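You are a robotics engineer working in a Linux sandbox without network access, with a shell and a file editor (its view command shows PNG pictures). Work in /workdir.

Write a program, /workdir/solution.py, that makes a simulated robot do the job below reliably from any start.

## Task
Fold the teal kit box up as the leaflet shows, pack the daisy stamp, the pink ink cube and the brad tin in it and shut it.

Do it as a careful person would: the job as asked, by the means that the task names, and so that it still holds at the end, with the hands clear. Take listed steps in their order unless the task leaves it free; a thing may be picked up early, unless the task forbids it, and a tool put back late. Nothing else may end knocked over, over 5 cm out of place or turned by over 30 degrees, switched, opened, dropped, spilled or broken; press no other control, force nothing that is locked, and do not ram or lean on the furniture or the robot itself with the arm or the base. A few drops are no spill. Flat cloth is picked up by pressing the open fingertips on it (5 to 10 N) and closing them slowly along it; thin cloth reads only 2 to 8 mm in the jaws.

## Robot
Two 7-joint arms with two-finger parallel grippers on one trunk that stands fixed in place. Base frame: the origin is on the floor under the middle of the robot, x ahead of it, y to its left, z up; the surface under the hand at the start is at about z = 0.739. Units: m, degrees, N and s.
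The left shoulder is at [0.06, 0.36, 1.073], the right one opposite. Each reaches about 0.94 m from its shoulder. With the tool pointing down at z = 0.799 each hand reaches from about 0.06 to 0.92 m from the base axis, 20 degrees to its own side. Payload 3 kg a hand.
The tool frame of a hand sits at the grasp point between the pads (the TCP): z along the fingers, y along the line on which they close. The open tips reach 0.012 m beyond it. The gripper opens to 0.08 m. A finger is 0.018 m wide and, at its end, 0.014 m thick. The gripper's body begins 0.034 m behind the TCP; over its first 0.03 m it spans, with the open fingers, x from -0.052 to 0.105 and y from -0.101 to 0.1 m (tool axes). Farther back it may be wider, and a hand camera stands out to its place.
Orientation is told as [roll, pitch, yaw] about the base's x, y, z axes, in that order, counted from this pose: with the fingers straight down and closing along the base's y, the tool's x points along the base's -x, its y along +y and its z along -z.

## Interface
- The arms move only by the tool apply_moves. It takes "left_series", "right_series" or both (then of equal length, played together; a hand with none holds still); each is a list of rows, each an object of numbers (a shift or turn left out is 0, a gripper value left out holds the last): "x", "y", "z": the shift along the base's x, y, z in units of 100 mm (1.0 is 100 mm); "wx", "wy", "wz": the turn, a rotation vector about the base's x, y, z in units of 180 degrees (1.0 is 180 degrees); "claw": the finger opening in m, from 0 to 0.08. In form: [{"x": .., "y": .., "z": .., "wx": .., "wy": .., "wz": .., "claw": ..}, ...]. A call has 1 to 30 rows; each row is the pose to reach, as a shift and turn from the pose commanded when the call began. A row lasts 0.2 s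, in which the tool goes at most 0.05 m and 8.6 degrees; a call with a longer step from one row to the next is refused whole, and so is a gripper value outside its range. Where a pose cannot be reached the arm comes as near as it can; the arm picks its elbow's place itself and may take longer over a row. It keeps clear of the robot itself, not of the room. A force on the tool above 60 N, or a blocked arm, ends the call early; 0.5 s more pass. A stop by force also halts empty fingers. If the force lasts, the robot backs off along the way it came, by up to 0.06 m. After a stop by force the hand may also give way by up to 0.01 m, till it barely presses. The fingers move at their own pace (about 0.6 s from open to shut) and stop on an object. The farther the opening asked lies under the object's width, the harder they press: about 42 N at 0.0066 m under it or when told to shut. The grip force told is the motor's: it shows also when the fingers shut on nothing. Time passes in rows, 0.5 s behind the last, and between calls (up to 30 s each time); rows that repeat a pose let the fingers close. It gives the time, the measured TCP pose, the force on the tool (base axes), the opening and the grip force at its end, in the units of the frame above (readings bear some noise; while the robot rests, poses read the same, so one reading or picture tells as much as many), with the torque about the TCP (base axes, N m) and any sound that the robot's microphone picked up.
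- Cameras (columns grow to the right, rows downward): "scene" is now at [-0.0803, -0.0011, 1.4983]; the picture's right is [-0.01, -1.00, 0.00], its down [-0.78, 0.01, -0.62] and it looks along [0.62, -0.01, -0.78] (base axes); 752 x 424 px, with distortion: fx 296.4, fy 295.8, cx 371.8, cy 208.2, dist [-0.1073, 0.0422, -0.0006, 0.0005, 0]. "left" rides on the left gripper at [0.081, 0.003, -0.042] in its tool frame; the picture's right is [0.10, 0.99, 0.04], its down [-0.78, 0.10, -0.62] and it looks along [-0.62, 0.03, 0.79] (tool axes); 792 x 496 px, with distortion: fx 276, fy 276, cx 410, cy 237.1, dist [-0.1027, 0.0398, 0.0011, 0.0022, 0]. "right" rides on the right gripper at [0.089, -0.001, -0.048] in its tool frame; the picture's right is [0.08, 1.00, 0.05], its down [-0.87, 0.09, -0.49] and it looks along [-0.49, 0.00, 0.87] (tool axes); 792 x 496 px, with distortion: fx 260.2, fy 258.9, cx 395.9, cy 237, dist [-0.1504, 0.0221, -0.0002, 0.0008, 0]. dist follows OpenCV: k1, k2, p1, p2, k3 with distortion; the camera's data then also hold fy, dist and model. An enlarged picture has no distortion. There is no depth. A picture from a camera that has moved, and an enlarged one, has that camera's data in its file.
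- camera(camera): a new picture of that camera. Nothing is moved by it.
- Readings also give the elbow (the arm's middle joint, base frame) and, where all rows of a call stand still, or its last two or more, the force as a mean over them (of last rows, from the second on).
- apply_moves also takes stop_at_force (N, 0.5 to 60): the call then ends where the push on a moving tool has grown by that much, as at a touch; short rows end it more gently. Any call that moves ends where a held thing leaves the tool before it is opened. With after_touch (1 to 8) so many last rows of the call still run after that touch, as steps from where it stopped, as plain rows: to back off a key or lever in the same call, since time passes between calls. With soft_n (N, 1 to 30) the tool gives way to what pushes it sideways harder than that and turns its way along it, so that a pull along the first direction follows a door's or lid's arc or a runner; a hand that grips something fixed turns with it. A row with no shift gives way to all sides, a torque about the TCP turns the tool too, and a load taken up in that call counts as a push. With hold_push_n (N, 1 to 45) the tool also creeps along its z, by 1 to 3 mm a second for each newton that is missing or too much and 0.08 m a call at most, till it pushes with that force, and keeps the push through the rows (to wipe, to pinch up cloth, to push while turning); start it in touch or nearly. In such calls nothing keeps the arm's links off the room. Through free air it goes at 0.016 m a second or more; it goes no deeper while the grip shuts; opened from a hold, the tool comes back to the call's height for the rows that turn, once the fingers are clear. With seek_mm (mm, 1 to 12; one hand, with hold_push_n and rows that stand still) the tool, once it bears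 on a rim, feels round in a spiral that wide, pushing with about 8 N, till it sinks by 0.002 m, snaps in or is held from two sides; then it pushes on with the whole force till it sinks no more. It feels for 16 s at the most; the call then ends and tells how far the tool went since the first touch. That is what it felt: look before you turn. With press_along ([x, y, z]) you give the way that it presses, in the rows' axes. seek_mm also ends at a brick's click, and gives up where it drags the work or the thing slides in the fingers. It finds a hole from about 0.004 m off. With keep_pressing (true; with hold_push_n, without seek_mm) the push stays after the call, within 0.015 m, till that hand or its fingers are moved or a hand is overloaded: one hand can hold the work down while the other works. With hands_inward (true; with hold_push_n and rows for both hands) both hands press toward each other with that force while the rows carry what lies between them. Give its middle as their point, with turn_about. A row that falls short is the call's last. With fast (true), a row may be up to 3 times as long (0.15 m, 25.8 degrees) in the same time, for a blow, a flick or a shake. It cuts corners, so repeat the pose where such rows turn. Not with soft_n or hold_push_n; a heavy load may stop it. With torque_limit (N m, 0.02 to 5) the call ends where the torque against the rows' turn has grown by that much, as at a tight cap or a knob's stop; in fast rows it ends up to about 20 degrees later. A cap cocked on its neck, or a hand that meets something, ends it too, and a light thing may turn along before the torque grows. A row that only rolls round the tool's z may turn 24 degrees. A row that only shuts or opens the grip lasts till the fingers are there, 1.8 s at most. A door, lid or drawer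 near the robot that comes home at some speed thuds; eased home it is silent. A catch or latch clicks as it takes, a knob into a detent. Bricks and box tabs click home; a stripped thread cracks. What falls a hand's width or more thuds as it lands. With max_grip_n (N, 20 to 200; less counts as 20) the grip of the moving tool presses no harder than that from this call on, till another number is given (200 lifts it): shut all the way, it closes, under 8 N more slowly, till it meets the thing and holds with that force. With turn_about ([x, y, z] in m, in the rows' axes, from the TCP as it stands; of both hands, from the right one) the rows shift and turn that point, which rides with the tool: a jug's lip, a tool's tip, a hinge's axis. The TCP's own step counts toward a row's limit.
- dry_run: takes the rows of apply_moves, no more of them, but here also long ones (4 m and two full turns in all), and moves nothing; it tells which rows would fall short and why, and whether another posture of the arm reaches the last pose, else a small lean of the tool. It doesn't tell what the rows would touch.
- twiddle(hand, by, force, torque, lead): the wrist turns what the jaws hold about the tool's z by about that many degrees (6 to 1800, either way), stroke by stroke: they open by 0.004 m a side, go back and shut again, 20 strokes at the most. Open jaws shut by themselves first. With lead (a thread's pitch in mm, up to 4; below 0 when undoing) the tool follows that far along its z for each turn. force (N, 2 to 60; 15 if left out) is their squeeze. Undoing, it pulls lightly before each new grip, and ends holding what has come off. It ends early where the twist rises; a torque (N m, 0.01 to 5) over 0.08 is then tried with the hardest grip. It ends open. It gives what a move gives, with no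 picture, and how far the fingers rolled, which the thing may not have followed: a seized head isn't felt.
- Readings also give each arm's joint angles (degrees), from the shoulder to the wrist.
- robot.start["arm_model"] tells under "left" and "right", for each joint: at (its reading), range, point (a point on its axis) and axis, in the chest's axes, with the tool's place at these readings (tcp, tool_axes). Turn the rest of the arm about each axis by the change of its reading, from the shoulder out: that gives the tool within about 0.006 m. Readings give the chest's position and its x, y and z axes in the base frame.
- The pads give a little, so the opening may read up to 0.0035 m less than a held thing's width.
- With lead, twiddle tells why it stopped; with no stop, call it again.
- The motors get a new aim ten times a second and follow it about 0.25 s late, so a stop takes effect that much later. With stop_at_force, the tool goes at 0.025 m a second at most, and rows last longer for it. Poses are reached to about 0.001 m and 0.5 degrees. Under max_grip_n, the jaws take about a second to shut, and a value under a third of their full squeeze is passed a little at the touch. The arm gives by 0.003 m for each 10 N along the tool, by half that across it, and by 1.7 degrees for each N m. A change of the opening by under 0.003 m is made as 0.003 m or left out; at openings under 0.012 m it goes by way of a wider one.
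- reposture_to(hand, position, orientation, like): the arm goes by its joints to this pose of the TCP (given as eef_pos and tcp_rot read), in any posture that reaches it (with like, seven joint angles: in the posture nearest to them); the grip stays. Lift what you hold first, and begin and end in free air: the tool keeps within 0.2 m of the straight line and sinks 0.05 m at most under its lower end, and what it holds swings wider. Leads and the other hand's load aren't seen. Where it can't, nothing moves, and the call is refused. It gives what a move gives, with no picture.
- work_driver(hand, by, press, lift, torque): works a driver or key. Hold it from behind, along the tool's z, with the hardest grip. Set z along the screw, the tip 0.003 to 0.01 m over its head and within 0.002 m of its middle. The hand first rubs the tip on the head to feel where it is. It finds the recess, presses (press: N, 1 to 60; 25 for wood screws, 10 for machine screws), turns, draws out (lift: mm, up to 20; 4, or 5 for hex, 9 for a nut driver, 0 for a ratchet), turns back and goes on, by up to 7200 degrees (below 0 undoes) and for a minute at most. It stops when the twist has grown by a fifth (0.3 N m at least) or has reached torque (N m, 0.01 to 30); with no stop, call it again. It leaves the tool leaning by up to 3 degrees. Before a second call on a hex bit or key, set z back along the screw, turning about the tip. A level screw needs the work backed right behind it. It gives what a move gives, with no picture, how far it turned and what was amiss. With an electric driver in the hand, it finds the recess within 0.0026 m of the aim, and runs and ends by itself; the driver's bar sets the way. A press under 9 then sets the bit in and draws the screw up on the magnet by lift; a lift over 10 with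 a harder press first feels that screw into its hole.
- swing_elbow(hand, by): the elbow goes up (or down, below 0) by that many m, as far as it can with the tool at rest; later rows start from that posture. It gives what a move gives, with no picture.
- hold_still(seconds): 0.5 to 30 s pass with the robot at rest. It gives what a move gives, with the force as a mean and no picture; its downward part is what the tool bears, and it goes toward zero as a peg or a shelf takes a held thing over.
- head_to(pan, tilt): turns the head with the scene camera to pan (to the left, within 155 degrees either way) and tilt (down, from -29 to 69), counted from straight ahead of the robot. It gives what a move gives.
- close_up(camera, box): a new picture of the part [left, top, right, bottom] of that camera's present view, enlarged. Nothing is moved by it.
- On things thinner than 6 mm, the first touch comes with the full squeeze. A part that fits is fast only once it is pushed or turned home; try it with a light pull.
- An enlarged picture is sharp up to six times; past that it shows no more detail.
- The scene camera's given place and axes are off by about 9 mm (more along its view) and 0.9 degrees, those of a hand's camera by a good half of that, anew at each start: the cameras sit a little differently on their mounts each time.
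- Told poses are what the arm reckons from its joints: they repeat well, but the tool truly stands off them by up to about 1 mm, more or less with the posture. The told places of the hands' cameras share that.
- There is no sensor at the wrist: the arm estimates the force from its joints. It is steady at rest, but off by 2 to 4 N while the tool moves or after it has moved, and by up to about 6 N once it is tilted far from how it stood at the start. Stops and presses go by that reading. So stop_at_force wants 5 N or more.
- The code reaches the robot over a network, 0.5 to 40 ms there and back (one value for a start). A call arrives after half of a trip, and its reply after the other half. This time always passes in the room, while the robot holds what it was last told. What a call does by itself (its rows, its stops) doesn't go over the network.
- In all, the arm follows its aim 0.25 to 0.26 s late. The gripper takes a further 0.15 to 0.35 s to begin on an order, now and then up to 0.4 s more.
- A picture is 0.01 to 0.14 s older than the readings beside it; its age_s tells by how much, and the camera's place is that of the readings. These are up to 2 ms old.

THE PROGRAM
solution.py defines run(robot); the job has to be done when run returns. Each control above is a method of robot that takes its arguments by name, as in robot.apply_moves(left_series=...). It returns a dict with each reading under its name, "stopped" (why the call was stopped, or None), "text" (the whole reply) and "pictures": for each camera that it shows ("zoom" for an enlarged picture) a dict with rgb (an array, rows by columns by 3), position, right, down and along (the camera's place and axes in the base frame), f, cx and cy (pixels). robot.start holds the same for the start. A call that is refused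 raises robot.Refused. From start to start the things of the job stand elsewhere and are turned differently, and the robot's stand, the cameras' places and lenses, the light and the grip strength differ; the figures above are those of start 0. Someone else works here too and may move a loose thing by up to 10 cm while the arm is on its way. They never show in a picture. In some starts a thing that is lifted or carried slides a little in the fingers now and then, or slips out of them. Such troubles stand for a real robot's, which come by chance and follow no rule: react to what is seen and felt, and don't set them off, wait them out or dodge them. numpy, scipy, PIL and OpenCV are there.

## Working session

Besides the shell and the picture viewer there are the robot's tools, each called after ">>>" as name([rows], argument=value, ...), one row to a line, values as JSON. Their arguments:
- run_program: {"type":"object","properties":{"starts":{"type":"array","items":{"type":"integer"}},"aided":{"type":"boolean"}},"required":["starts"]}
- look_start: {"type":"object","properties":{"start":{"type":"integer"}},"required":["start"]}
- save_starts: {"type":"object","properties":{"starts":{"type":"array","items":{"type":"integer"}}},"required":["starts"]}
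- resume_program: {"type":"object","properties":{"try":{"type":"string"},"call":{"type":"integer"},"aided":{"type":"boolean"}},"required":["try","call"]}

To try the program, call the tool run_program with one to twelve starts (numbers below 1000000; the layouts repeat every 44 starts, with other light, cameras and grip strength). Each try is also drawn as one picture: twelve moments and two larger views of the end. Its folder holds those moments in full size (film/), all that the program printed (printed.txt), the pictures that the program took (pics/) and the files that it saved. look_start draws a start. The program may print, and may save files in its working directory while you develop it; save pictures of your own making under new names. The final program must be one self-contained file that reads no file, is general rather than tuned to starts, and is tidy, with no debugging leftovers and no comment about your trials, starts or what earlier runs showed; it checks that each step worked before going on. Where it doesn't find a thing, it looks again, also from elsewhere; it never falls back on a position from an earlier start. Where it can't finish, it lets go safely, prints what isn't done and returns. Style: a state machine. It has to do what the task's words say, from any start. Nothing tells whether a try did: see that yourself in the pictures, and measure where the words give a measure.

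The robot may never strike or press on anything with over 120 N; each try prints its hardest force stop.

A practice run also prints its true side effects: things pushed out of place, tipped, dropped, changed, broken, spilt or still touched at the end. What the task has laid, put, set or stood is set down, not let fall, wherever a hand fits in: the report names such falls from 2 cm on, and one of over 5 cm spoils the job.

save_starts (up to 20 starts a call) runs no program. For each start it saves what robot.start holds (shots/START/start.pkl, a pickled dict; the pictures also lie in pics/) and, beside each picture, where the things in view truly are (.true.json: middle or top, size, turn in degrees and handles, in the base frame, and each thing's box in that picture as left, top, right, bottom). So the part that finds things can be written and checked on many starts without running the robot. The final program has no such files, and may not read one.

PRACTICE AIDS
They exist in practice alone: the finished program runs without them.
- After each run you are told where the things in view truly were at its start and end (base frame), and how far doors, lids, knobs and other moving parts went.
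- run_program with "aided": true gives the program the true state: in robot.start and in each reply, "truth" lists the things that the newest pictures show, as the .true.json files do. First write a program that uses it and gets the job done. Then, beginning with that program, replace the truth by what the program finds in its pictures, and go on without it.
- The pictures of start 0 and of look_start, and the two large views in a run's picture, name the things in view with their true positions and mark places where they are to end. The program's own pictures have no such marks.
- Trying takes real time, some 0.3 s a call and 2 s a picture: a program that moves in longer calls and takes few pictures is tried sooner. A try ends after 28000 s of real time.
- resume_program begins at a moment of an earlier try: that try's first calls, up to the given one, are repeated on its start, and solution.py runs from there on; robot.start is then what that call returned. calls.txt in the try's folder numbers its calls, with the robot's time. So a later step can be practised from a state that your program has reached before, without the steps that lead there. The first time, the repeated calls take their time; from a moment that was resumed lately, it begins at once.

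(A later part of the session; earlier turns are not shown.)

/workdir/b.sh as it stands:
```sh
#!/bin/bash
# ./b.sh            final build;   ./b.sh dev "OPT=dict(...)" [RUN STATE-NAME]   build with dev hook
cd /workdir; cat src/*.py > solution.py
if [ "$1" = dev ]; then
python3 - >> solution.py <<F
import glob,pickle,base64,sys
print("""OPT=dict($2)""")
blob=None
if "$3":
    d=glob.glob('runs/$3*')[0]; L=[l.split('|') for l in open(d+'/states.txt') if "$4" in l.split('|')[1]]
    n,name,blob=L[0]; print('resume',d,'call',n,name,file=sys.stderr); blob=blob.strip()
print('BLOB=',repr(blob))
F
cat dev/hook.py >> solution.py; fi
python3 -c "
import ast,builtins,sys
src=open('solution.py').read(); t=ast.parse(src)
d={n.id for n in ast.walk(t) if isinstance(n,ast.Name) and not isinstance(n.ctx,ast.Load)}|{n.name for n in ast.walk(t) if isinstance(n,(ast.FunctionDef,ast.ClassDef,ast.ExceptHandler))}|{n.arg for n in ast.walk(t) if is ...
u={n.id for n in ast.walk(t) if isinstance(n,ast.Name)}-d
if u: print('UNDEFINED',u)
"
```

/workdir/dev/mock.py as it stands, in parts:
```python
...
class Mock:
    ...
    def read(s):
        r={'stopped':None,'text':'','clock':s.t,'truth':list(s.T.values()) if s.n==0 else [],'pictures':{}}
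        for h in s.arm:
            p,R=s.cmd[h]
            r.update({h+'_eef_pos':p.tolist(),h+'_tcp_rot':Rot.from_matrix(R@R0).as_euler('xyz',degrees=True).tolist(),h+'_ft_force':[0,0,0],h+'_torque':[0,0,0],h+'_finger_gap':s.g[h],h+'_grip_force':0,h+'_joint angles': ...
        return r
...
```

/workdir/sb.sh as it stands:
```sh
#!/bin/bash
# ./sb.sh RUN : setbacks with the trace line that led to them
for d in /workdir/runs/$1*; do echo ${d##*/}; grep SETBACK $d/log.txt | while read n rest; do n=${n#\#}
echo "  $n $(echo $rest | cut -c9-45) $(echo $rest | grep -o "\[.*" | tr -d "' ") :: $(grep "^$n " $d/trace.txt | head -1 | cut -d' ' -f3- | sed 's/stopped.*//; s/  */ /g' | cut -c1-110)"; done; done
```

>>> run_program(starts=[717336,266382,807011,316943,466634,427308,467173,44378,705347,519757,522530,98284])

```text
start 717336: the program ran to its end; ended at 1019 s after 565 calls; force stops 0; side effects: none; picture: runs/061_start717336/film.png
truly, at the start (base frame, m): teal kit box middle [0.521, -0.162, 0.739], turned -99.0 degrees; daisy stamp middle [0.5, 0.168, 0.754], turned -154.0 degrees; teal kit box inside top [0.522, -0.162, 0.741], turned -99.0 degrees; pink ink cube middle [0.561, 0.127, 0.754], turned 105.0 degrees; brad tin middle [0.621, 0.093, 0.753], turned 164.0 degrees; teal kit box back wall middle [0.616, -0.177, 0.739], turned to -0.0 degrees (shut 90.0, open 0.0); teal kit box right back ear middle [0.598, -0.286, 0.739], turned to 0.0 degrees (shut 90.0, open 0.0); teal kit box right lid wing middle [0.693, -0.291, 0.739], turned to 0.0 degrees (shut 90.0, open 0.0); teal kit box lid middle [0.706, -0.191, 0.739], turned to 0.0 degrees (shut 90.0, open 0.0); kit goods board middle [0.556, 0.14, 0.741], turned 64.0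 degrees; teal kit box right side middle [0.503, -0.272, 0.739], turned to 0.0 degrees (shut 90.0, open 0.0); teal kit box left back ear middle [0.633, -0.067, 0.739], turned to 0.0 degrees (shut 90.0, open 0.0); teal kit box lid flap middle [0.791, -0.205, 0.739], turned to 0.0 degrees (shut 90.0, open 0.0); teal kit box left lid wing middle [0.724, -0.092, 0.739], turned to 0.0 degrees (shut 90.0, open 0.0); teal kit box left side middle [0.538, -0.052, 0.739], turned to -0.0 degrees (shut 90.0, open 0.0); teal kit box front wall middle [0.425, -0.147, 0.739], turned to -0.0 degrees (shut 90.0, open 0.0)
truly, at the end (base frame, m): teal kit box middle [0.475, -0.104, 0.739], turned 180.0 degrees; teal kit box back wall middle [0.475, -0.177, 0.764], turned to 87.4 degrees (shut 90.0, open 0.0); teal kit box lid middle [0.475, -0.111, 0.788], turned to 93.3 degrees (shut 90.0, open 0.0); kit goods board middle [0.556, 0.14, 0.741], turned 64.0 degrees; teal kit box left lid wing middle [0.558, -0.109, 0.769], turned to 88.9 degrees (shut 90.0, open 0.0); teal kit box right lid wing middle [0.393, -0.108, 0.769], turned to 87.8 degrees (shut 90.0, open 0.0); teal kit box left side middle [0.562, -0.104, 0.764], turned to 89.6 degrees (shut 90.0, open 0.0); teal kit box right side middle [0.389, -0.103, 0.764], turned to 89.6 degrees (shut 90.0, open 0.0)
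truly, parts that move: teal kit box back wall turns from 90 (shut) to 0 (open) degrees: -0 at the start, -1.4 to 90.5 on the way, 87.4 at the end; teal kit box right back ear turns from 90 (shut) to 0 (open) degrees: 0 at the start, -2.9 to 145.5 on the way, 89.4 at the end; teal kit box right lid wing turns from 90 (shut) to 0 (open) degrees: 0 at the start, 0 to 149.5 on the way, 87.8 at the end; teal kit box lid turns from 90 (shut) to 0 (open) degrees: 0 at the start, -0.1 to 93.3 on the way, 93.3 at the end; teal kit box right side turns from 90 (shut) to 0 (open) degrees: 0 at the start, 0 to 135.9 on the way, 89.6 at the end; teal kit box left back ear turns from 90 (shut) to 0 (open) degrees: 0 at the start, -5.7 to 145.3 on the way, 89.4 at the end; teal kit box lid flap turns from 90 (shut) to 0 (open) degrees: 0 at the start, 0 to 104.5 on the way, 86.3 at the end; teal kit box left lid wing turns from 90 (shut) to 0 (open) degrees: 0 at the start, 0 to 152.7 on the way, 88.9 at the end
Setback in the state act: the tabs did not click into their slots
The box is folded, packed and shut.

start 266382: the program ran to its end; ended at 1068 s after 581 calls; force stops 0; side effects: none; picture: runs/061_start266382/film.png
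truly, at the start (base frame, m): teal kit box middle [0.476, -0.118, 0.74], turned -67.0 degrees; daisy stamp middle [0.369, 0.198, 0.755], turned 92.0 degrees; teal kit box inside top [0.478, -0.117, 0.742], turned -67.0 degrees; pink ink cube middle [0.429, 0.177, 0.755], turned 120.0 degrees; brad tin middle [0.474, 0.085, 0.754], turned -92.0 degrees; teal kit box right side middle [0.52, -0.22, 0.74], turned to 0.0 degrees (shut 90.0, open 0.0); teal kit box right back ear middle [0.608, -0.183, 0.74], turned to 0.0 degrees (shut 90.0, open 0.0); kit goods board middle [0.434, 0.147, 0.742], turned 41.0 degrees; teal kit box right front ear middle [0.43, -0.258, 0.74], turned to -0.0 degrees (shut 90.0, open 0.0); teal kit box right lid wing middle [0.691, -0.136, 0.74], turned to 0.0 degrees (shut 90.0, open 0.0); teal kit box back wall middle [0.565, -0.081, 0.74], turned to -0.0 degrees (shut 90.0, open 0.0); teal kit box left lid wing middle [0.612, 0.049, 0.74], turned to 0.0 degrees (shut 90.0, open 0.0); teal kit box front wall middle [0.387, -0.156, 0.74], turned to -0.0 degrees (shut 90.0, open 0.0); teal kit box left back ear middle [0.521, 0.021, 0.74], turned to 0.0 degrees (shut 90.0, open 0.0); teal kit box lid middle [0.648, -0.045, 0.74], turned to -0.0 degrees (shut 90.0, open 0.0); teal kit box wall top middle [0.362, -0.167, 0.74], turned to -0.0 degrees (shut 90.0, open 0.0)
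truly, at the end (base frame, m): teal kit box middle [0.476, -0.106, 0.74], turned -180.0 degrees; teal kit box back wall middle [0.476, -0.178, 0.765], turned to 87.4 degrees (shut 90.0, open 0.0); teal kit box lid middle [0.476, -0.113, 0.789], turned to 93.0 degrees (shut 90.0, open 0.0); kit goods board middle [0.434, 0.147, 0.742], turned 41.0 degrees; teal kit box left lid wing middle [0.558, -0.11, 0.77], turned to 88.7 degrees (shut 90.0, open 0.0); teal kit box right lid wing middle [0.393, -0.11, 0.77], turned to 88.2 degrees (shut 90.0, open 0.0); teal kit box left side middle [0.562, -0.105, 0.765], turned to 89.4 degrees (shut 90.0, open 0.0); teal kit box right side middle [0.389, -0.106, 0.765], turned to 89.4 degrees (shut 90.0, open 0.0)
truly, parts that move: teal kit box right side turns from 90 (shut) to 0 (open) degrees: 0 at the start, 0 to 136.5 on the way, 89.4 at the end; teal kit box right back ear turns from 90 (shut) to 0 (open) degrees: 0 at the start, -4.1 to 147.3 on the way, 89.4 at the end; teal kit box right front ear turns from 90 (shut) to 0 (open) degrees: -0 at the start, -4.1 to 145.2 on the way, 89.6 at the end; teal kit box right lid wing turns from 90 (shut) to 0 (open) degrees: 0 at the start, 0 to 149.9 on the way, 88.2 at the end; teal kit box back wall turns from 90 (shut) to 0 (open) degrees: -0 at the start, -0.2 to 90.5 on the way, 87.4 at the end; teal kit box left lid wing turns from 90 (shut) to 0 (open) degrees: 0 at the start, 0 to 150.7 on the way, 88.7 at the end; teal kit box front wall turns from 90 (shut) to 0 (open) degrees: -0 at the start, -1 to 90.6 on the way, 89.4 at the end; teal kit box left back ear turns from 90 (shut) to 0 (open) degrees: 0 at the start, -2.4 to 147.7 on the way, 89.4 at the end
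The box is folded, packed and shut.

start 807011: the program ran to its end; ended at 956 s after 515 calls; force stops 0; side effects: none; picture: runs/061_start807011/film.png
truly, at the start (base frame, m): teal kit box middle [0.415, 0.017, 0.736], turned -105.0 degrees; daisy stamp middle [0.488, 0.279, 0.75], turned 40.0 degrees; teal kit box inside top [0.416, 0.016, 0.737], turned -105.0 degrees; pink ink cube middle [0.555, 0.267, 0.75], turned -119.0 degrees; brad tin middle [0.616, 0.234, 0.749], turned 65.0 degrees; kit goods board middle [0.539, 0.271, 0.737], turned 66.0 degrees; teal kit box lid middle [0.596, -0.031, 0.736], turned to 0.0 degrees (shut 90.0, open 0.0); teal kit box left lid wing middle [0.624, 0.066, 0.736], turned to 0.0 degrees (shut 90.0, open 0.0); teal kit box lid flap middle [0.68, -0.053, 0.736], turned to 0.0 degrees (shut 90.0, open 0.0); teal kit box back wall middle [0.508, -0.008, 0.736], turned to -0.0 degrees (shut 90.0, open 0.0); teal kit box left back ear middle [0.535, 0.1, 0.736], turned to 0.0 degrees (shut 90.0, open 0.0); teal kit box right lid wing middle [0.573, -0.129, 0.736], turned to 0.0 degrees (shut 90.0, open 0.0); teal kit box right back ear middle [0.479, -0.115, 0.736], turned to 0.0 degrees (shut 90.0, open 0.0); kit box leaflet middle [0.926, -0.017, 0.867], turned -89.0 degrees; teal kit box left side middle [0.443, 0.124, 0.736], turned to -0.0 degrees (shut 90.0, open 0.0); teal kit box left front ear middle [0.349, 0.149, 0.736], turned to -0.0 degrees (shut 90.0, open 0.0)
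truly, at the end (base frame, m): teal kit box middle [0.459, 0.03, 0.736], turned 180.0 degrees; kit goods board middle [0.539, 0.271, 0.737], turned 66.0 degrees; teal kit box wall top middle [0.459, 0.099, 0.785], turned to 91.1 degrees (shut 90.0, open 0.0); teal kit box front wall middle [0.459, 0.102, 0.761], turned to 89.4 degrees (shut 90.0, open 0.0); teal kit box inner wall middle [0.459, 0.095, 0.761], turned to 88.0 degrees (shut 90.0, open 0.0); teal kit box lid flap middle [0.459, 0.09, 0.763], turned to 86.4 degrees (shut 90.0, open 0.0)
truly, parts that move: teal kit box lid turns from 90 (shut) to 0 (open) degrees: 0 at the start, -0.5 to 93.2 on the way, 93.2 at the end; teal kit box left lid wing turns from 90 (shut) to 0 (open) degrees: 0 at the start, 0 to 151.5 on the way, 89 at the end; teal kit box lid flap turns from 90 (shut) to 0 (open) degrees: 0 at the start, 0 to 106 on the way, 86.4 at the end; teal kit box back wall turns from 90 (shut) to 0 (open) degrees: -0 at the start, -1.9 to 90.5 on the way, 87.4 at the end; teal kit box left back ear turns from 90 (shut) to 0 (open) degrees: 0 at the start, -4.1 to 145.6 on the way, 89.4 at the end; teal kit box right lid wing turns from 90 (shut) to 0 (open) degrees: 0 at the start, 0 to 148 on the way, 87.8 at the end; teal kit box right back ear turns from 90 (shut) to 0 (open) degrees: 0 at the start, -4.3 to 146.7 on the way, 89.4 at the end; teal kit box left side turns from 90 (shut) to 0 (open) degrees: -0 at the start, -0 to 136.5 on the way, 89.3 at the end
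The box is folded, packed and shut.

start 316943: the program ran to its end; ended at 1047 s after 574 calls; force stops 0; side effects: none; picture: runs/061_start316943/film.png
truly, at the start (base frame, m): teal kit box middle [0.539, -0.148, 0.732], turned -153.0 degrees; daisy stamp middle [0.722, 0.026, 0.747], turned 147.0 degrees; teal kit box inside top [0.539, -0.15, 0.734], turned -153.0 degrees; pink ink cube middle [0.695, 0.091, 0.747], turned 26.0 degrees; brad tin middle [0.696, 0.157, 0.746], turned -173.0 degrees; teal kit box back wall middle [0.582, -0.234, 0.732], turned to -0.0 degrees (shut 90.0, open 0.0); teal kit box lid middle [0.623, -0.315, 0.732], turned to 0.0 degrees (shut 90.0, open 0.0); teal kit box right lid wing middle [0.535, -0.364, 0.732], turned to 0.0 degrees (shut 90.0, open 0.0); teal kit box left lid wing middle [0.714, -0.273, 0.732], turned to 0.0 degrees (shut 90.0, open 0.0); teal kit box right back ear middle [0.483, -0.284, 0.732], turned to 0.0 degrees (shut 90.0, open 0.0); teal kit box left back ear middle [0.681, -0.184, 0.732], turned to 0.0 degrees (shut 90.0, open 0.0); teal kit box lid flap middle [0.662, -0.393, 0.732], turned to 0.0 degrees (shut 90.0, open 0.0); teal kit box inner wall middle [0.47, -0.013, 0.732], turned to -0.0 degrees (shut 90.0, open 0.0); teal kit box left front ear middle [0.594, -0.011, 0.732], turned to -0.0 degrees (shut 90.0, open 0.0); teal kit box wall top middle [0.482, -0.038, 0.732], turned to -0.0 degrees (shut 90.0, open 0.0); teal kit box right side middle [0.439, -0.199, 0.732], turned to -0.0 degrees (shut 90.0, open 0.0)
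truly, at the end (base frame, m): teal kit box middle [0.506, -0.046, 0.732], turned 175.0 degrees; teal kit box back wall middle [0.5, -0.119, 0.757], turned to 87.4 degrees (shut 90.0, open 0.0); teal kit box right back ear middle [0.441, -0.11, 0.757], turned to 89.4 degrees (shut 90.0, open 0.0)
truly, parts that move: teal kit box back wall turns from 90 (shut) to 0 (open) degrees: -0 at the start, -1.4 to 90.5 on the way, 87.4 at the end; teal kit box lid turns from 90 (shut) to 0 (open) degrees: 0 at the start, -0.3 to 93.1 on the way, 93.1 at the end; teal kit box right lid wing turns from 90 (shut) to 0 (open) degrees: 0 at the start, 0 to 149.9 on the way, 88.1 at the end; teal kit box left lid wing turns from 90 (shut) to 0 (open) degrees: 0 at the start, 0 to 151.6 on the way, 88.8 at the end; teal kit box right back ear turns from 90 (shut) to 0 (open) degrees: 0 at the start, -2.5 to 150 on the way, 89.4 at the end; teal kit box left back ear turns from 90 (shut) to 0 (open) degrees: 0 at the start, -4.2 to 146.2 on the way, 89.4 at the end; teal kit box lid flap turns from 90 (shut) to 0 (open) degrees: 0 at the start, 0 to 103.6 on the way, 86.5 at the end; teal kit box inner wall turns from 90 (shut) to 0 (open) degrees: -0 at the start, -1.6 to 108.6 on the way, 88.1 at the end
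The box is folded, packed and shut.

start 466634: the program ran to its end; ended at 952 s after 525 calls; force stops 0; side effects: none; picture: runs/061_start466634/film.png
truly, at the start (base frame, m): teal kit box middle [0.408, -0.086, 0.732], turned -111.0 degrees; daisy stamp middle [0.613, 0.044, 0.746], turned 121.0 degrees; teal kit box inside top [0.41, -0.087, 0.733], turned -111.0 degrees; pink ink cube middle [0.546, 0.093, 0.745], turned 10.0 degrees; brad tin middle [0.515, 0.175, 0.745], turned -103.0 degrees; teal kit box right lid wing middle [0.549, -0.249, 0.732], turned to 0.0 degrees (shut 90.0, open 0.0); teal kit box lid flap middle [0.663, -0.185, 0.732], turned to 0.0 degrees (shut 90.0, open 0.0); teal kit box lid middle [0.582, -0.154, 0.732], turned to 0.0 degrees (shut 90.0, open 0.0); teal kit box right back ear middle [0.457, -0.224, 0.732], turned to 0.0 degrees (shut 90.0, open 0.0); teal kit box back wall middle [0.498, -0.121, 0.732], turned to -0.0 degrees (shut 90.0, open 0.0); teal kit box left lid wing middle [0.622, -0.062, 0.732], turned to 0.0 degrees (shut 90.0, open 0.0); teal kit box left back ear middle [0.537, -0.018, 0.732], turned to 0.0 degrees (shut 90.0, open 0.0); kit goods board middle [0.566, 0.104, 0.733], turned -134.0 degrees; teal kit box right side middle [0.368, -0.19, 0.732], turned to 0.0 degrees (shut 90.0, open 0.0); kit box leaflet middle [0.907, -0.131, 0.863], turned -104.0 degrees; teal kit box left side middle [0.448, 0.017, 0.732], turned to -0.0 degrees (shut 90.0, open 0.0)
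truly, at the end (base frame, m): teal kit box middle [0.477, -0.092, 0.732], turned -180.0 degrees; teal kit box back wall middle [0.477, -0.165, 0.756], turned to 87.4 degrees (shut 90.0, open 0.0); teal kit box lid middle [0.477, -0.099, 0.78], turned to 93.1 degrees (shut 90.0, open 0.0); teal kit box left lid wing middle [0.559, -0.096, 0.761], turned to 88.6 degrees (shut 90.0, open 0.0); teal kit box right lid wing middle [0.394, -0.097, 0.761], turned to 88.2 degrees (shut 90.0, open 0.0); teal kit box left side middle [0.563, -0.092, 0.756], turned to 89.3 degrees (shut 90.0, open 0.0); teal kit box right side middle [0.39, -0.092, 0.756], turned to 89.3 degrees (shut 90.0, open 0.0)
truly, parts that move: teal kit box right lid wing turns from 90 (shut) to 0 (open) degrees: 0 at the start, 0 to 150.1 on the way, 88.2 at the end; teal kit box lid flap turns from 90 (shut) to 0 (open) degrees: 0 at the start, 0 to 102.7 on the way, 86.6 at the end; teal kit box lid turns from 90 (shut) to 0 (open) degrees: 0 at the start, -0.2 to 93.1 on the way, 93.1 at the end; teal kit box right back ear turns from 90 (shut) to 0 (open) degrees: 0 at the start, -1.9 to 146.8 on the way, 89.4 at the end; teal kit box back wall turns from 90 (shut) to 0 (open) degrees: -0 at the start, -1.4 to 90.5 on the way, 87.4 at the end; teal kit box left lid wing turns from 90 (shut) to 0 (open) degrees: 0 at the start, 0 to 150.8 on the way, 88.6 at the end; teal kit box left back ear turns from 90 (shut) to 0 (open) degrees: 0 at the start, -2.9 to 144.2 on the way, 89.4 at the end; teal kit box right side turns from 90 (shut) to 0 (open) degrees: 0 at the start, 0 to 135.3 on the way, 89.3 at the end
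The box is folded, packed and shut.

start 427308: the program ran to its end; ended at 992 s after 542 calls; force stops 0; side effects: none; picture: runs/061_start427308/film.png
truly, at the start (base frame, m): teal kit box middle [0.484, -0.031, 0.746], turned 180.0 degrees; daisy stamp middle [0.504, 0.37, 0.76], turned -65.0 degrees; teal kit box inside top [0.484, -0.033, 0.747], turned 180.0 degrees; pink ink cube middle [0.517, 0.304, 0.759], turned 112.0 degrees; brad tin middle [0.541, 0.2, 0.759], turned -51.0 degrees; teal kit box left side middle [0.595, -0.032, 0.746], turned to -0.0 degrees (shut 90.0, open 0.0); teal kit box left front ear middle [0.595, 0.066, 0.746], turned to -0.0 degrees (shut 90.0, open 0.0); teal kit box left back ear middle [0.594, -0.128, 0.746], turned to 0.0 degrees (shut 90.0, open 0.0); teal kit box front wall middle [0.484, 0.065, 0.746], turned to -0.0 degrees (shut 90.0, open 0.0); teal kit box wall top middle [0.484, 0.093, 0.746], turned to -0.0 degrees (shut 90.0, open 0.0); teal kit box back wall middle [0.483, -0.127, 0.746], turned to -0.0 degrees (shut 90.0, open 0.0); teal kit box inner wall middle [0.485, 0.12, 0.746], turned to -0.0 degrees (shut 90.0, open 0.0); teal kit box left lid wing middle [0.583, -0.222, 0.746], turned to 0.0 degrees (shut 90.0, open 0.0); teal kit box right side middle [0.372, -0.031, 0.746], turned to 0.0 degrees (shut 90.0, open 0.0); teal kit box right front ear middle [0.373, 0.067, 0.746], turned to -0.0 degrees (shut 90.0, open 0.0); teal kit box lid middle [0.482, -0.218, 0.746], turned to 0.0 degrees (shut 90.0, open 0.0)
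truly, at the end (base frame, m): teal kit box middle [0.477, -0.032, 0.746], turned -180.0 degrees; kit goods board middle [0.528, 0.29, 0.747], turned 8.0 degrees; teal kit box back wall middle [0.477, -0.105, 0.77], turned to 87.5 degrees (shut 90.0, open 0.0)
truly, parts that move: teal kit box left side turns from 90 (shut) to 0 (open) degrees: -0 at the start, -0 to 135.9 on the way, 89.4 at the end; teal kit box left front ear turns from 90 (shut) to 0 (open) degrees: -0 at the start, -2.9 to 148.2 on the way, 89.6 at the end; teal kit box left back ear turns from 90 (shut) to 0 (open) degrees: 0 at the start, -2.9 to 146.4 on the way, 89.4 at the end; teal kit box front wall turns from 90 (shut) to 0 (open) degrees: -0 at the start, -0 to 90.7 on the way, 89.4 at the end; teal kit box wall top turns from 90 (shut) to 0 (open) degrees: -0 at the start, -0 to 97.3 on the way, 91.7 at the end; teal kit box back wall turns from 90 (shut) to 0 (open) degrees: -0 at the start, -1.4 to 90.5 on the way, 87.5 at the end; teal kit box inner wall turns from 90 (shut) to 0 (open) degrees: -0 at the start, -0 to 107.8 on the way, 87.4 at the end; teal kit box left lid wing turns from 90 (shut) to 0 (open) degrees: 0 at the start, 0 to 151.4 on the way, 89.2 at the end
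The box is folded, packed and shut.

start 467173: the program ran to its end; ended at 1037 s after 570 calls; force stops 0; side effects: none; picture: runs/061_start467173/film.png
truly, at the start (base frame, m): teal kit box middle [0.447, -0.078, 0.746], turned -58.0 degrees; daisy stamp middle [0.388, 0.201, 0.761], turned -45.0 degrees; teal kit box inside top [0.448, -0.077, 0.748], turned -58.0 degrees; pink ink cube middle [0.456, 0.215, 0.761], turned -47.0 degrees; brad tin middle [0.527, 0.259, 0.761], turned 102.0 degrees; kit goods board middle [0.47, 0.232, 0.748], turned 124.0 degrees; teal kit box right back ear middle [0.586, -0.122, 0.746], turned to 0.0 degrees (shut 90.0, open 0.0); teal kit box right side middle [0.505, -0.172, 0.746], turned to -0.0 degrees (shut 90.0, open 0.0); teal kit box right lid wing middle [0.661, -0.063, 0.746], turned to 0.0 degrees (shut 90.0, open 0.0); teal kit box left lid wing middle [0.556, 0.108, 0.746], turned to 0.0 degrees (shut 90.0, open 0.0); teal kit box left back ear middle [0.47, 0.067, 0.746], turned to 0.0 degrees (shut 90.0, open 0.0); teal kit box right front ear middle [0.422, -0.223, 0.746], turned to -0.0 degrees (shut 90.0, open 0.0); teal kit box back wall middle [0.529, -0.027, 0.746], turned to -0.0 degrees (shut 90.0, open 0.0); teal kit box lid middle [0.606, 0.021, 0.746], turned to 0.0 degrees (shut 90.0, open 0.0); teal kit box left side middle [0.388, 0.017, 0.746], turned to -0.0 degrees (shut 90.0, open 0.0); teal kit box front wall middle [0.365, -0.128, 0.746], turned to -0.0 degrees (shut 90.0, open 0.0)
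truly, at the end (base frame, m): teal kit box middle [0.475, -0.076, 0.746], turned 180.0 degrees; kit goods board middle [0.47, 0.232, 0.748], turned 124.0 degrees; teal kit box back wall middle [0.475, -0.149, 0.771], turned to 87.5 degrees (shut 90.0, open 0.0); teal kit box lid middle [0.475, -0.083, 0.794], turned to 93.7 degrees (shut 90.0, open 0.0)
truly, parts that move: teal kit box right back ear turns from 90 (shut) to 0 (open) degrees: 0 at the start, -2.8 to 147.9 on the way, 89.4 at the end; teal kit box right side turns from 90 (shut) to 0 (open) degrees: -0 at the start, -0 to 135.8 on the way, 89.5 at the end; teal kit box right lid wing turns from 90 (shut) to 0 (open) degrees: 0 at the start, 0 to 149.8 on the way, 87.9 at the end; teal kit box left lid wing turns from 90 (shut) to 0 (open) degrees: 0 at the start, 0 to 150.9 on the way, 88.2 at the end; teal kit box left back ear turns from 90 (shut) to 0 (open) degrees: 0 at the start, -4.3 to 145.9 on the way, 89.4 at the end; teal kit box right front ear turns from 90 (shut) to 0 (open) degrees: -0 at the start, -2.8 to 147 on the way, 89.6 at the end; teal kit box back wall turns from 90 (shut) to 0 (open) degrees: -0 at the start, -1 to 90.5 on the way, 87.5 at the end; teal kit box lid turns from 90 (shut) to 0 (open) degrees: 0 at the start, -0.2 to 93.7 on the way, 93.7 at the end
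Setback in the state act: the brad tin slipped out of the fingers
The box is folded, packed and shut.

start 44378: the program ran to its end; ended at 1029 s after 567 calls; force stops 0; side effects: none; picture: runs/061_start44378/film.png
truly, at the start (base frame, m): teal kit box middle [0.556, -0.122, 0.751], turned -168.0 degrees; daisy stamp middle [0.621, 0.224, 0.765], turned 56.0 degrees; teal kit box inside top [0.557, -0.124, 0.752], turned -168.0 degrees; pink ink cube middle [0.551, 0.177, 0.765], turned -6.0 degrees; brad tin middle [0.501, 0.111, 0.764], turned 32.0 degrees; kit goods board middle [0.563, 0.183, 0.752], turned -35.0 degrees; teal kit box back wall middle [0.576, -0.216, 0.751], turned to -0.0 degrees (shut 90.0, open 0.0); teal kit box left back ear middle [0.685, -0.193, 0.751], turned to 0.0 degrees (shut 90.0, open 0.0); teal kit box left side middle [0.665, -0.099, 0.751], turned to -0.0 degrees (shut 90.0, open 0.0); teal kit box left lid wing middle [0.694, -0.288, 0.751], turned to 0.0 degrees (shut 90.0, open 0.0); teal kit box lid middle [0.595, -0.306, 0.751], turned to 0.0 degrees (shut 90.0, open 0.0); teal kit box right back ear middle [0.467, -0.239, 0.751], turned to 0.0 degrees (shut 90.0, open 0.0); teal kit box right side middle [0.448, -0.145, 0.751], turned to 0.0 degrees (shut 90.0, open 0.0); teal kit box front wall middle [0.537, -0.028, 0.751], turned to -0.0 degrees (shut 90.0, open 0.0); teal kit box right lid wing middle [0.497, -0.329, 0.751], turned to 0.0 degrees (shut 90.0, open 0.0); teal kit box left front ear middle [0.645, -0.004, 0.751], turned to -0.0 degrees (shut 90.0, open 0.0)
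truly, at the end (base frame, m): teal kit box middle [0.476, -0.105, 0.751], turned -180.0 degrees; teal kit box back wall middle [0.476, -0.177, 0.775], turned to 87.4 degrees (shut 90.0, open 0.0); kit goods board middle [0.563, 0.183, 0.752], turned -35.0 degrees; teal kit box lid middle [0.476, -0.112, 0.799], turned to 93.2 degrees (shut 90.0, open 0.0); teal kit box left lid wing middle [0.559, -0.109, 0.78], turned to 88.9 degrees (shut 90.0, open 0.0); teal kit box right lid wing middle [0.394, -0.109, 0.78], turned to 88.2 degrees (shut 90.0, open 0.0); teal kit box left side middle [0.563, -0.105, 0.775], turned to 89.7 degrees (shut 90.0, open 0.0); teal kit box right side middle [0.39, -0.105, 0.775], turned to 89.7 degrees (shut 90.0, open 0.0)
truly, parts that move: teal kit box back wall turns from 90 (shut) to 0 (open) degrees: -0 at the start, -1 to 90.5 on the way, 87.4 at the end; teal kit box left back ear turns from 90 (shut) to 0 (open) degrees: 0 at the start, -2.1 to 146.3 on the way, 89.4 at the end; teal kit box left side turns from 90 (shut) to 0 (open) degrees: -0 at the start, -0 to 135.4 on the way, 89.7 at the end; teal kit box left lid wing turns from 90 (shut) to 0 (open) degrees: 0 at the start, 0 to 151 on the way, 88.9 at the end; teal kit box lid turns from 90 (shut) to 0 (open) degrees: 0 at the start, -0.7 to 93.2 on the way, 93.2 at the end; teal kit box right back ear turns from 90 (shut) to 0 (open) degrees: 0 at the start, -4 to 147 on the way, 89.4 at the end; teal kit box right side turns from 90 (shut) to 0 (open) degrees: 0 at the start, 0 to 136.5 on the way, 89.7 at the end; teal kit box front wall turns from 90 (shut) to 0 (open) degrees: -0 at the start, -1.2 to 90.6 on the way, 89.4 at the end
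The box is folded, packed and shut.

start 705347: the program ran to its end; ended at 1061 s after 591 calls; force stops 0; side effects: none; picture: runs/061_start705347/film.png
truly, at the start (base frame, m): teal kit box middle [0.574, -0.098, 0.745], turned 159.0 degrees; daisy stamp middle [0.62, 0.142, 0.759], turned -71.0 degrees; teal kit box inside top [0.573, -0.1, 0.747], turned 159.0 degrees; pink ink cube middle [0.531, 0.166, 0.76], turned -176.0 degrees; brad tin middle [0.449, 0.194, 0.759], turned -49.0 degrees; teal kit box right back ear middle [0.436, -0.149, 0.745], turned to 0.0 degrees (shut 90.0, open 0.0); teal kit box back wall middle [0.54, -0.188, 0.745], turned to -0.0 degrees (shut 90.0, open 0.0); teal kit box right side middle [0.47, -0.059, 0.745], turned to 0.0 degrees (shut 90.0, open 0.0); teal kit box right lid wing middle [0.413, -0.241, 0.745], turned to 0.0 degrees (shut 90.0, open 0.0); teal kit box lid middle [0.508, -0.274, 0.745], turned to 0.0 degrees (shut 90.0, open 0.0); kit goods board middle [0.539, 0.183, 0.747], turned -106.0 degrees; teal kit box left back ear middle [0.644, -0.227, 0.745], turned to 0.0 degrees (shut 90.0, open 0.0); teal kit box right front ear middle [0.504, 0.032, 0.745], turned to -0.0 degrees (shut 90.0, open 0.0); teal kit box front wall middle [0.608, -0.008, 0.745], turned to -0.0 degrees (shut 90.0, open 0.0); teal kit box left side middle [0.678, -0.137, 0.745], turned to -0.0 degrees (shut 90.0, open 0.0); teal kit box left lid wing middle [0.601, -0.312, 0.745], turned to 0.0 degrees (shut 90.0, open 0.0)
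truly, at the end (base frame, m): teal kit box middle [0.475, -0.074, 0.745], turned 180.0 degrees; kit goods board middle [0.539, 0.183, 0.747], turned -106.0 degrees; teal kit box back wall middle [0.474, -0.147, 0.77], turned to 88.0 degrees (shut 90.0, open 0.0); teal kit box lid middle [0.475, -0.081, 0.794], turned to 92.6 degrees (shut 90.0, open 0.0)
truly, parts that move: teal kit box right back ear turns from 90 (shut) to 0 (open) degrees: 0 at the start, -2.4 to 146.1 on the way, 89.4 at the end; teal kit box back wall turns from 90 (shut) to 0 (open) degrees: -0 at the start, -2.1 to 90.5 on the way, 88 at the end; teal kit box right side turns from 90 (shut) to 0 (open) degrees: 0 at the start, 0 to 135.6 on the way, 89.3 at the end; teal kit box right lid wing turns from 90 (shut) to 0 (open) degrees: 0 at the start, 0 to 151.5 on the way, 88.6 at the end; teal kit box lid turns from 90 (shut) to 0 (open) degrees: 0 at the start, -0.5 to 92.6 on the way, 92.6 at the end; teal kit box left back ear turns from 90 (shut) to 0 (open) degrees: 0 at the start, -4.2 to 146.8 on the way, 89.4 at the end; teal kit box right front ear turns from 90 (shut) to 0 (open) degrees: -0 at the start, -2.4 to 145.4 on the way, 89.6 at the end; teal kit box front wall turns from 90 (shut) to 0 (open) degrees: -0 at the start, -1.2 to 90.6 on the way, 89.4 at the end
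The box is folded, packed and shut.

start 519757: the program ran to its end; ended at 1007 s after 551 calls; force stops 0; side effects: none; picture: runs/061_start519757/film.png
truly, at the start (base frame, m): teal kit box middle [0.413, -0.197, 0.74], turned -95.0 degrees; daisy stamp middle [0.336, 0.088, 0.754], turned 68.0 degrees; teal kit box inside top [0.415, -0.197, 0.741], turned -95.0 degrees; pink ink cube middle [0.393, 0.123, 0.754], turned -119.0 degrees; brad tin middle [0.488, 0.104, 0.754], turned -167.0 degrees; teal kit box lid middle [0.6, -0.214, 0.74], turned to -0.0 degrees (shut 90.0, open 0.0); teal kit box back wall middle [0.509, -0.205, 0.74], turned to -0.0 degrees (shut 90.0, open 0.0); teal kit box right lid wing middle [0.594, -0.314, 0.74], turned to 0.0 degrees (shut 90.0, open 0.0); teal kit box right back ear middle [0.498, -0.316, 0.74], turned to 0.0 degrees (shut 90.0, open 0.0); teal kit box lid flap middle [0.686, -0.222, 0.74], turned to 0.0 degrees (shut 90.0, open 0.0); teal kit box left lid wing middle [0.612, -0.114, 0.74], turned to 0.0 degrees (shut 90.0, open 0.0); teal kit box left back ear middle [0.519, -0.095, 0.74], turned to 0.0 degrees (shut 90.0, open 0.0); teal kit box right side middle [0.403, -0.307, 0.74], turned to 0.0 degrees (shut 90.0, open 0.0); teal kit box left side middle [0.423, -0.086, 0.74], turned to 0.0 degrees (shut 90.0, open 0.0); kit goods board middle [0.398, 0.104, 0.741], turned 90.0 degrees; teal kit box front wall middle [0.317, -0.188, 0.74], turned to -0.0 degrees (shut 90.0, open 0.0)
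truly, at the end (base frame, m): teal kit box middle [0.475, -0.074, 0.74], turned 180.0 degrees; teal kit box back wall middle [0.475, -0.147, 0.765], turned to 87.4 degrees (shut 90.0, open 0.0); teal kit box lid middle [0.475, -0.081, 0.788], turned to 93.1 degrees (shut 90.0, open 0.0)
truly, parts that move: teal kit box lid turns from 90 (shut) to 0 (open) degrees: -0 at the start, -0.5 to 93.1 on the way, 93.1 at the end; teal kit box back wall turns from 90 (shut) to 0 (open) degrees: -0 at the start, -6.1 to 90.5 on the way, 87.4 at the end; teal kit box right lid wing turns from 90 (shut) to 0 (open) degrees: 0 at the start, 0 to 149.2 on the way, 88 at the end; teal kit box right back ear turns from 90 (shut) to 0 (open) degrees: 0 at the start, -7.1 to 146 on the way, 89.4 at the end; teal kit box lid flap turns from 90 (shut) to 0 (open) degrees: 0 at the start, 0 to 106.8 on the way, 86.6 at the end; teal kit box left lid wing turns from 90 (shut) to 0 (open) degrees: 0 at the start, 0 to 151.3 on the way, 89.2 at the end; teal kit box left back ear turns from 90 (shut) to 0 (open) degrees: 0 at the start, -2.4 to 146.7 on the way, 89.4 at the end; teal kit box right side turns from 90 (shut) to 0 (open) degrees: 0 at the start, 0 to 138 on the way, 89.7 at the end
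The box is folded, packed and shut.

start 522530: the program ran to its end; ended at 1027 s after 573 calls; force stops 1, the hardest at 60 N; side effects: none; picture: runs/061_start522530/film.png
truly, at the start (base frame, m): teal kit box middle [0.496, -0.241, 0.75], turned -79.0 degrees; daisy stamp middle [0.504, 0.04, 0.764], turned 59.0 degrees; teal kit box inside top [0.497, -0.24, 0.751], turned -79.0 degrees; pink ink cube middle [0.574, 0.072, 0.764], turned -11.0 degrees; brad tin middle [0.636, 0.017, 0.764], turned 130.0 degrees; teal kit box right side middle [0.517, -0.35, 0.75], turned to 0.0 degrees (shut 90.0, open 0.0); teal kit box right back ear middle [0.611, -0.331, 0.75], turned to 0.0 degrees (shut 90.0, open 0.0); teal kit box back wall middle [0.59, -0.222, 0.75], turned to -0.0 degrees (shut 90.0, open 0.0); teal kit box right front ear middle [0.422, -0.369, 0.75], turned to -0.0 degrees (shut 90.0, open 0.0); teal kit box front wall middle [0.401, -0.26, 0.75], turned to -0.0 degrees (shut 90.0, open 0.0); teal kit box wall top middle [0.374, -0.265, 0.75], turned to -0.0 degrees (shut 90.0, open 0.0); teal kit box inner wall middle [0.347, -0.27, 0.75], turned to 0.0 degrees (shut 90.0, open 0.0); kit goods board middle [0.581, 0.044, 0.751], turned 82.0 degrees; teal kit box left side middle [0.474, -0.132, 0.75], turned to 0.0 degrees (shut 90.0, open 0.0); teal kit box right lid wing middle [0.702, -0.302, 0.75], turned to 0.0 degrees (shut 90.0, open 0.0); teal kit box lid middle [0.679, -0.204, 0.75], turned to 0.0 degrees (shut 90.0, open 0.0)
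truly, at the end (base frame, m): teal kit box middle [0.474, -0.12, 0.75], turned 180.0 degrees; teal kit box back wall middle [0.473, -0.192, 0.775], turned to 87.4 degrees (shut 90.0, open 0.0); teal kit box lid middle [0.474, -0.127, 0.798], turned to 93.1 degrees (shut 90.0, open 0.0); teal kit box left lid wing middle [0.556, -0.125, 0.78], turned to 88.2 degrees (shut 90.0, open 0.0); teal kit box right lid wing middle [0.391, -0.123, 0.78], turned to 88.3 degrees (shut 90.0, open 0.0); teal kit box left side middle [0.56, -0.12, 0.775], turned to 89.3 degrees (shut 90.0, open 0.0); teal kit box right side middle [0.387, -0.119, 0.775], turned to 89.3 degrees (shut 90.0, open 0.0)
truly, parts that move: teal kit box right side turns from 90 (shut) to 0 (open) degrees: 0 at the start, 0 to 136.7 on the way, 89.3 at the end; teal kit box right back ear turns from 90 (shut) to 0 (open) degrees: 0 at the start, -4.5 to 145.6 on the way, 89.4 at the end; teal kit box back wall turns from 90 (shut) to 0 (open) degrees: -0 at the start, -0.9 to 90.5 on the way, 87.4 at the end; teal kit box right front ear turns from 90 (shut) to 0 (open) degrees: -0 at the start, -4.5 to 146.3 on the way, 89.6 at the end; teal kit box front wall turns from 90 (shut) to 0 (open) degrees: -0 at the start, -1.2 to 90.7 on the way, 89.4 at the end; teal kit box wall top turns from 90 (shut) to 0 (open) degrees: -0 at the start, -0 to 97.6 on the way, 89.6 at the end; teal kit box inner wall turns from 90 (shut) to 0 (open) degrees: 0 at the start, -1.6 to 109.4 on the way, 89.6 at the end; teal kit box left side turns from 90 (shut) to 0 (open) degrees: 0 at the start, 0 to 135.5 on the way, 89.3 at the end
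Setback in the state act: stopped in row 3 (right hand): the force on the tool passed its limit at 60 N (the readings are from after the stop); the commanded pose is now the measured one
The box is folded, packed and shut.

start 98284: the program ran to its end; ended at 1011 s after 557 calls; force stops 0; side effects: none; picture: runs/061_start98284/film.png
truly, at the start (base frame, m): teal kit box middle [0.611, -0.184, 0.739], turned -89.0 degrees; daisy stamp middle [0.652, 0.063, 0.753], turned -42.0 degrees; teal kit box inside top [0.613, -0.184, 0.74], turned -89.0 degrees; pink ink cube middle [0.703, 0.126, 0.752], turned -145.0 degrees; brad tin middle [0.793, 0.167, 0.753], turned 104.0 degrees; teal kit box right side middle [0.613, -0.295, 0.739], turned to -0.0 degrees (shut 90.0, open 0.0); teal kit box right back ear middle [0.709, -0.293, 0.739], turned to 0.0 degrees (shut 90.0, open 0.0); teal kit box back wall middle [0.707, -0.182, 0.739], turned to -0.0 degrees (shut 90.0, open 0.0); teal kit box right front ear middle [0.516, -0.297, 0.739], turned to -0.0 degrees (shut 90.0, open 0.0); teal kit box front wall middle [0.515, -0.186, 0.739], turned to -0.0 degrees (shut 90.0, open 0.0); teal kit box wall top middle [0.487, -0.186, 0.739], turned to -0.0 degrees (shut 90.0, open 0.0); teal kit box inner wall middle [0.459, -0.187, 0.739], turned to -0.0 degrees (shut 90.0, open 0.0); teal kit box left side middle [0.609, -0.073, 0.739], turned to -0.0 degrees (shut 90.0, open 0.0); teal kit box right lid wing middle [0.803, -0.281, 0.739], turned to 0.0 degrees (shut 90.0, open 0.0); teal kit box lid middle [0.798, -0.181, 0.739], turned to 0.0 degrees (shut 90.0, open 0.0); teal kit box left back ear middle [0.705, -0.071, 0.739],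 turned to 0.0 degrees (shut 90.0, open 0.0)
truly, at the end (base frame, m): teal kit box middle [0.582, -0.075, 0.739], turned -180.0 degrees; teal kit box back wall middle [0.582, -0.148, 0.763], turned to 87.4 degrees (shut 90.0, open 0.0); teal kit box lid middle [0.582, -0.082, 0.787], turned to 92.9 degrees (shut 90.0, open 0.0); teal kit box right lid wing middle [0.499, -0.08, 0.769], turned to 88.1 degrees (shut 90.0, open 0.0)
truly, parts that move: teal kit box right side turns from 90 (shut) to 0 (open) degrees: -0 at the start, -0 to 136.2 on the way, 89.3 at the end; teal kit box right back ear turns from 90 (shut) to 0 (open) degrees: 0 at the start, -3.4 to 148.5 on the way, 89.4 at the end; teal kit box back wall turns from 90 (shut) to 0 (open) degrees: -0 at the start, -5.3 to 90.5 on the way, 87.4 at the end; teal kit box right front ear turns from 90 (shut) to 0 (open) degrees: -0 at the start, -3.4 to 145.1 on the way, 89.6 at the end; teal kit box front wall turns from 90 (shut) to 0 (open) degrees: -0 at the start, -1 to 90.6 on the way, 89.4 at the end; teal kit box wall top turns from 90 (shut) to 0 (open) degrees: -0 at the start, -0 to 97.9 on the way, 89.3 at the end; teal kit box inner wall turns from 90 (shut) to 0 (open) degrees: -0 at the start, -1.5 to 107.3 on the way, 89.9 at the end; teal kit box left side turns from 90 (shut) to 0 (open) degrees: -0 at the start, -0 to 136 on the way, 89.3 at the end
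The box is folded, packed and shut.
```

```bash
cd /workdir && ./sb.sh 061 && python3 dev/ends.py 061 && cat dev/ends.py
```

```text
061_start266382
061_start316943
061_start427308
061_start44378
061_start466634
061_start467173
  503 the brad tin slipped out of the finge [pack:1528,set_down:1516] ::  L(52.8,-0.2,80.4)F(-0,-1,-0)g0 | 
061_start519757
061_start522530
  78 stopped in row 3 (right hand): the fo [raise_side:1261,crease:1249,go:1721] ::  L(-146.0,0.5,13.3)F(-0,-2,0)g0 | 
061_start705347
061_start717336
  276 the tabs did not click into their slo [lock_front:1359] ::  L(-50.3,-49.7,36.9)F(0,-1,-2)g60 | 
061_start807011
061_start98284
import sys,glob,cv2,numpy as np
rows=[]
for d in sorted(glob.glob(f'/workdir/runs/{sys.argv[1]}*')):
    L=sorted(glob.glob(d+'/pics/*_left.png')); Z=sorted(glob.glob(d+'/pics/*zoom*.png'))
    ims=[cv2.imread(L[-3]),cv2.imread(Z[-1])]
    im=np.hstack([cv2.resize(ims[0],(300,188)),cv2.resize(ims[1],(220,188))]); cv2.putText(im,d.split('start')[-1],(3,14),0,.5,(0,255,255),1); rows.append(im)
while len(rows)%3: rows.append(0*rows[0])
cv2.imwrite('/tmp/ends.png',np.vstack([np.hstack(rows[i:i+3]) for i in range(0,len(rows),3)]))
```

View /tmp/ends.png

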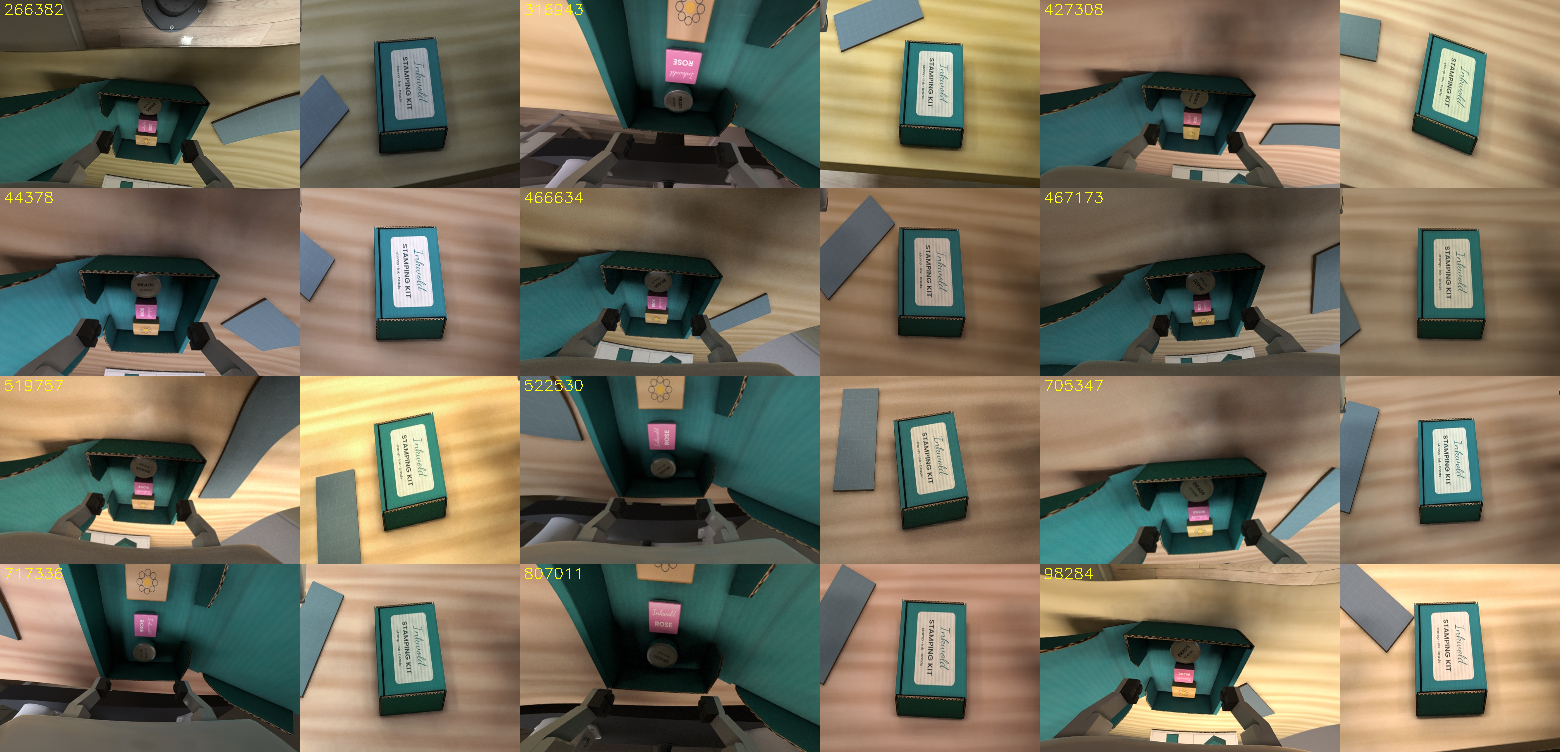

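```bash
cd /workdir && rm -rf bak/src061 && cp -r src bak/src061 && ./b.sh && wc -l solution.py && tail -5 solution.py && grep -nE "open\(|pickle|truth|OPT|BLOB|imwrite|imread" solution.py; python3 -c "
import ast;ast.parse(open('/workdir/solution.py').read());print('parses')" && python3 - <<'F'
import random,glob
random.seed(62)
used={int(d.split('start')[1]) for d in glob.glob('/workdir/runs/*_start*')}
out=[]
for l in (34,35,36,38,39,17,5,12):
    n=l+44*random.randrange(100,22000); assert n not in used; out.append(n)
print(out+[40,41,42,43])
F
```

```text
1604 solution.py
        except (Setback, ValueError, cv2.error) as setback:
            print(f"Setback in the state {state}: {setback}")
            setbacks += 1
            state = "end" if state == "stand back" else "let go" if setbacks < MOST_SETBACKS else "stand back"
    print(f"Not done: {', '.join(undone)}." if undone else "The box is folded, packed and shut.")
parses
[833834, 253871, 98332, 347726, 674471, 451193, 517313, 251076, 40, 41, 42, 43]
```

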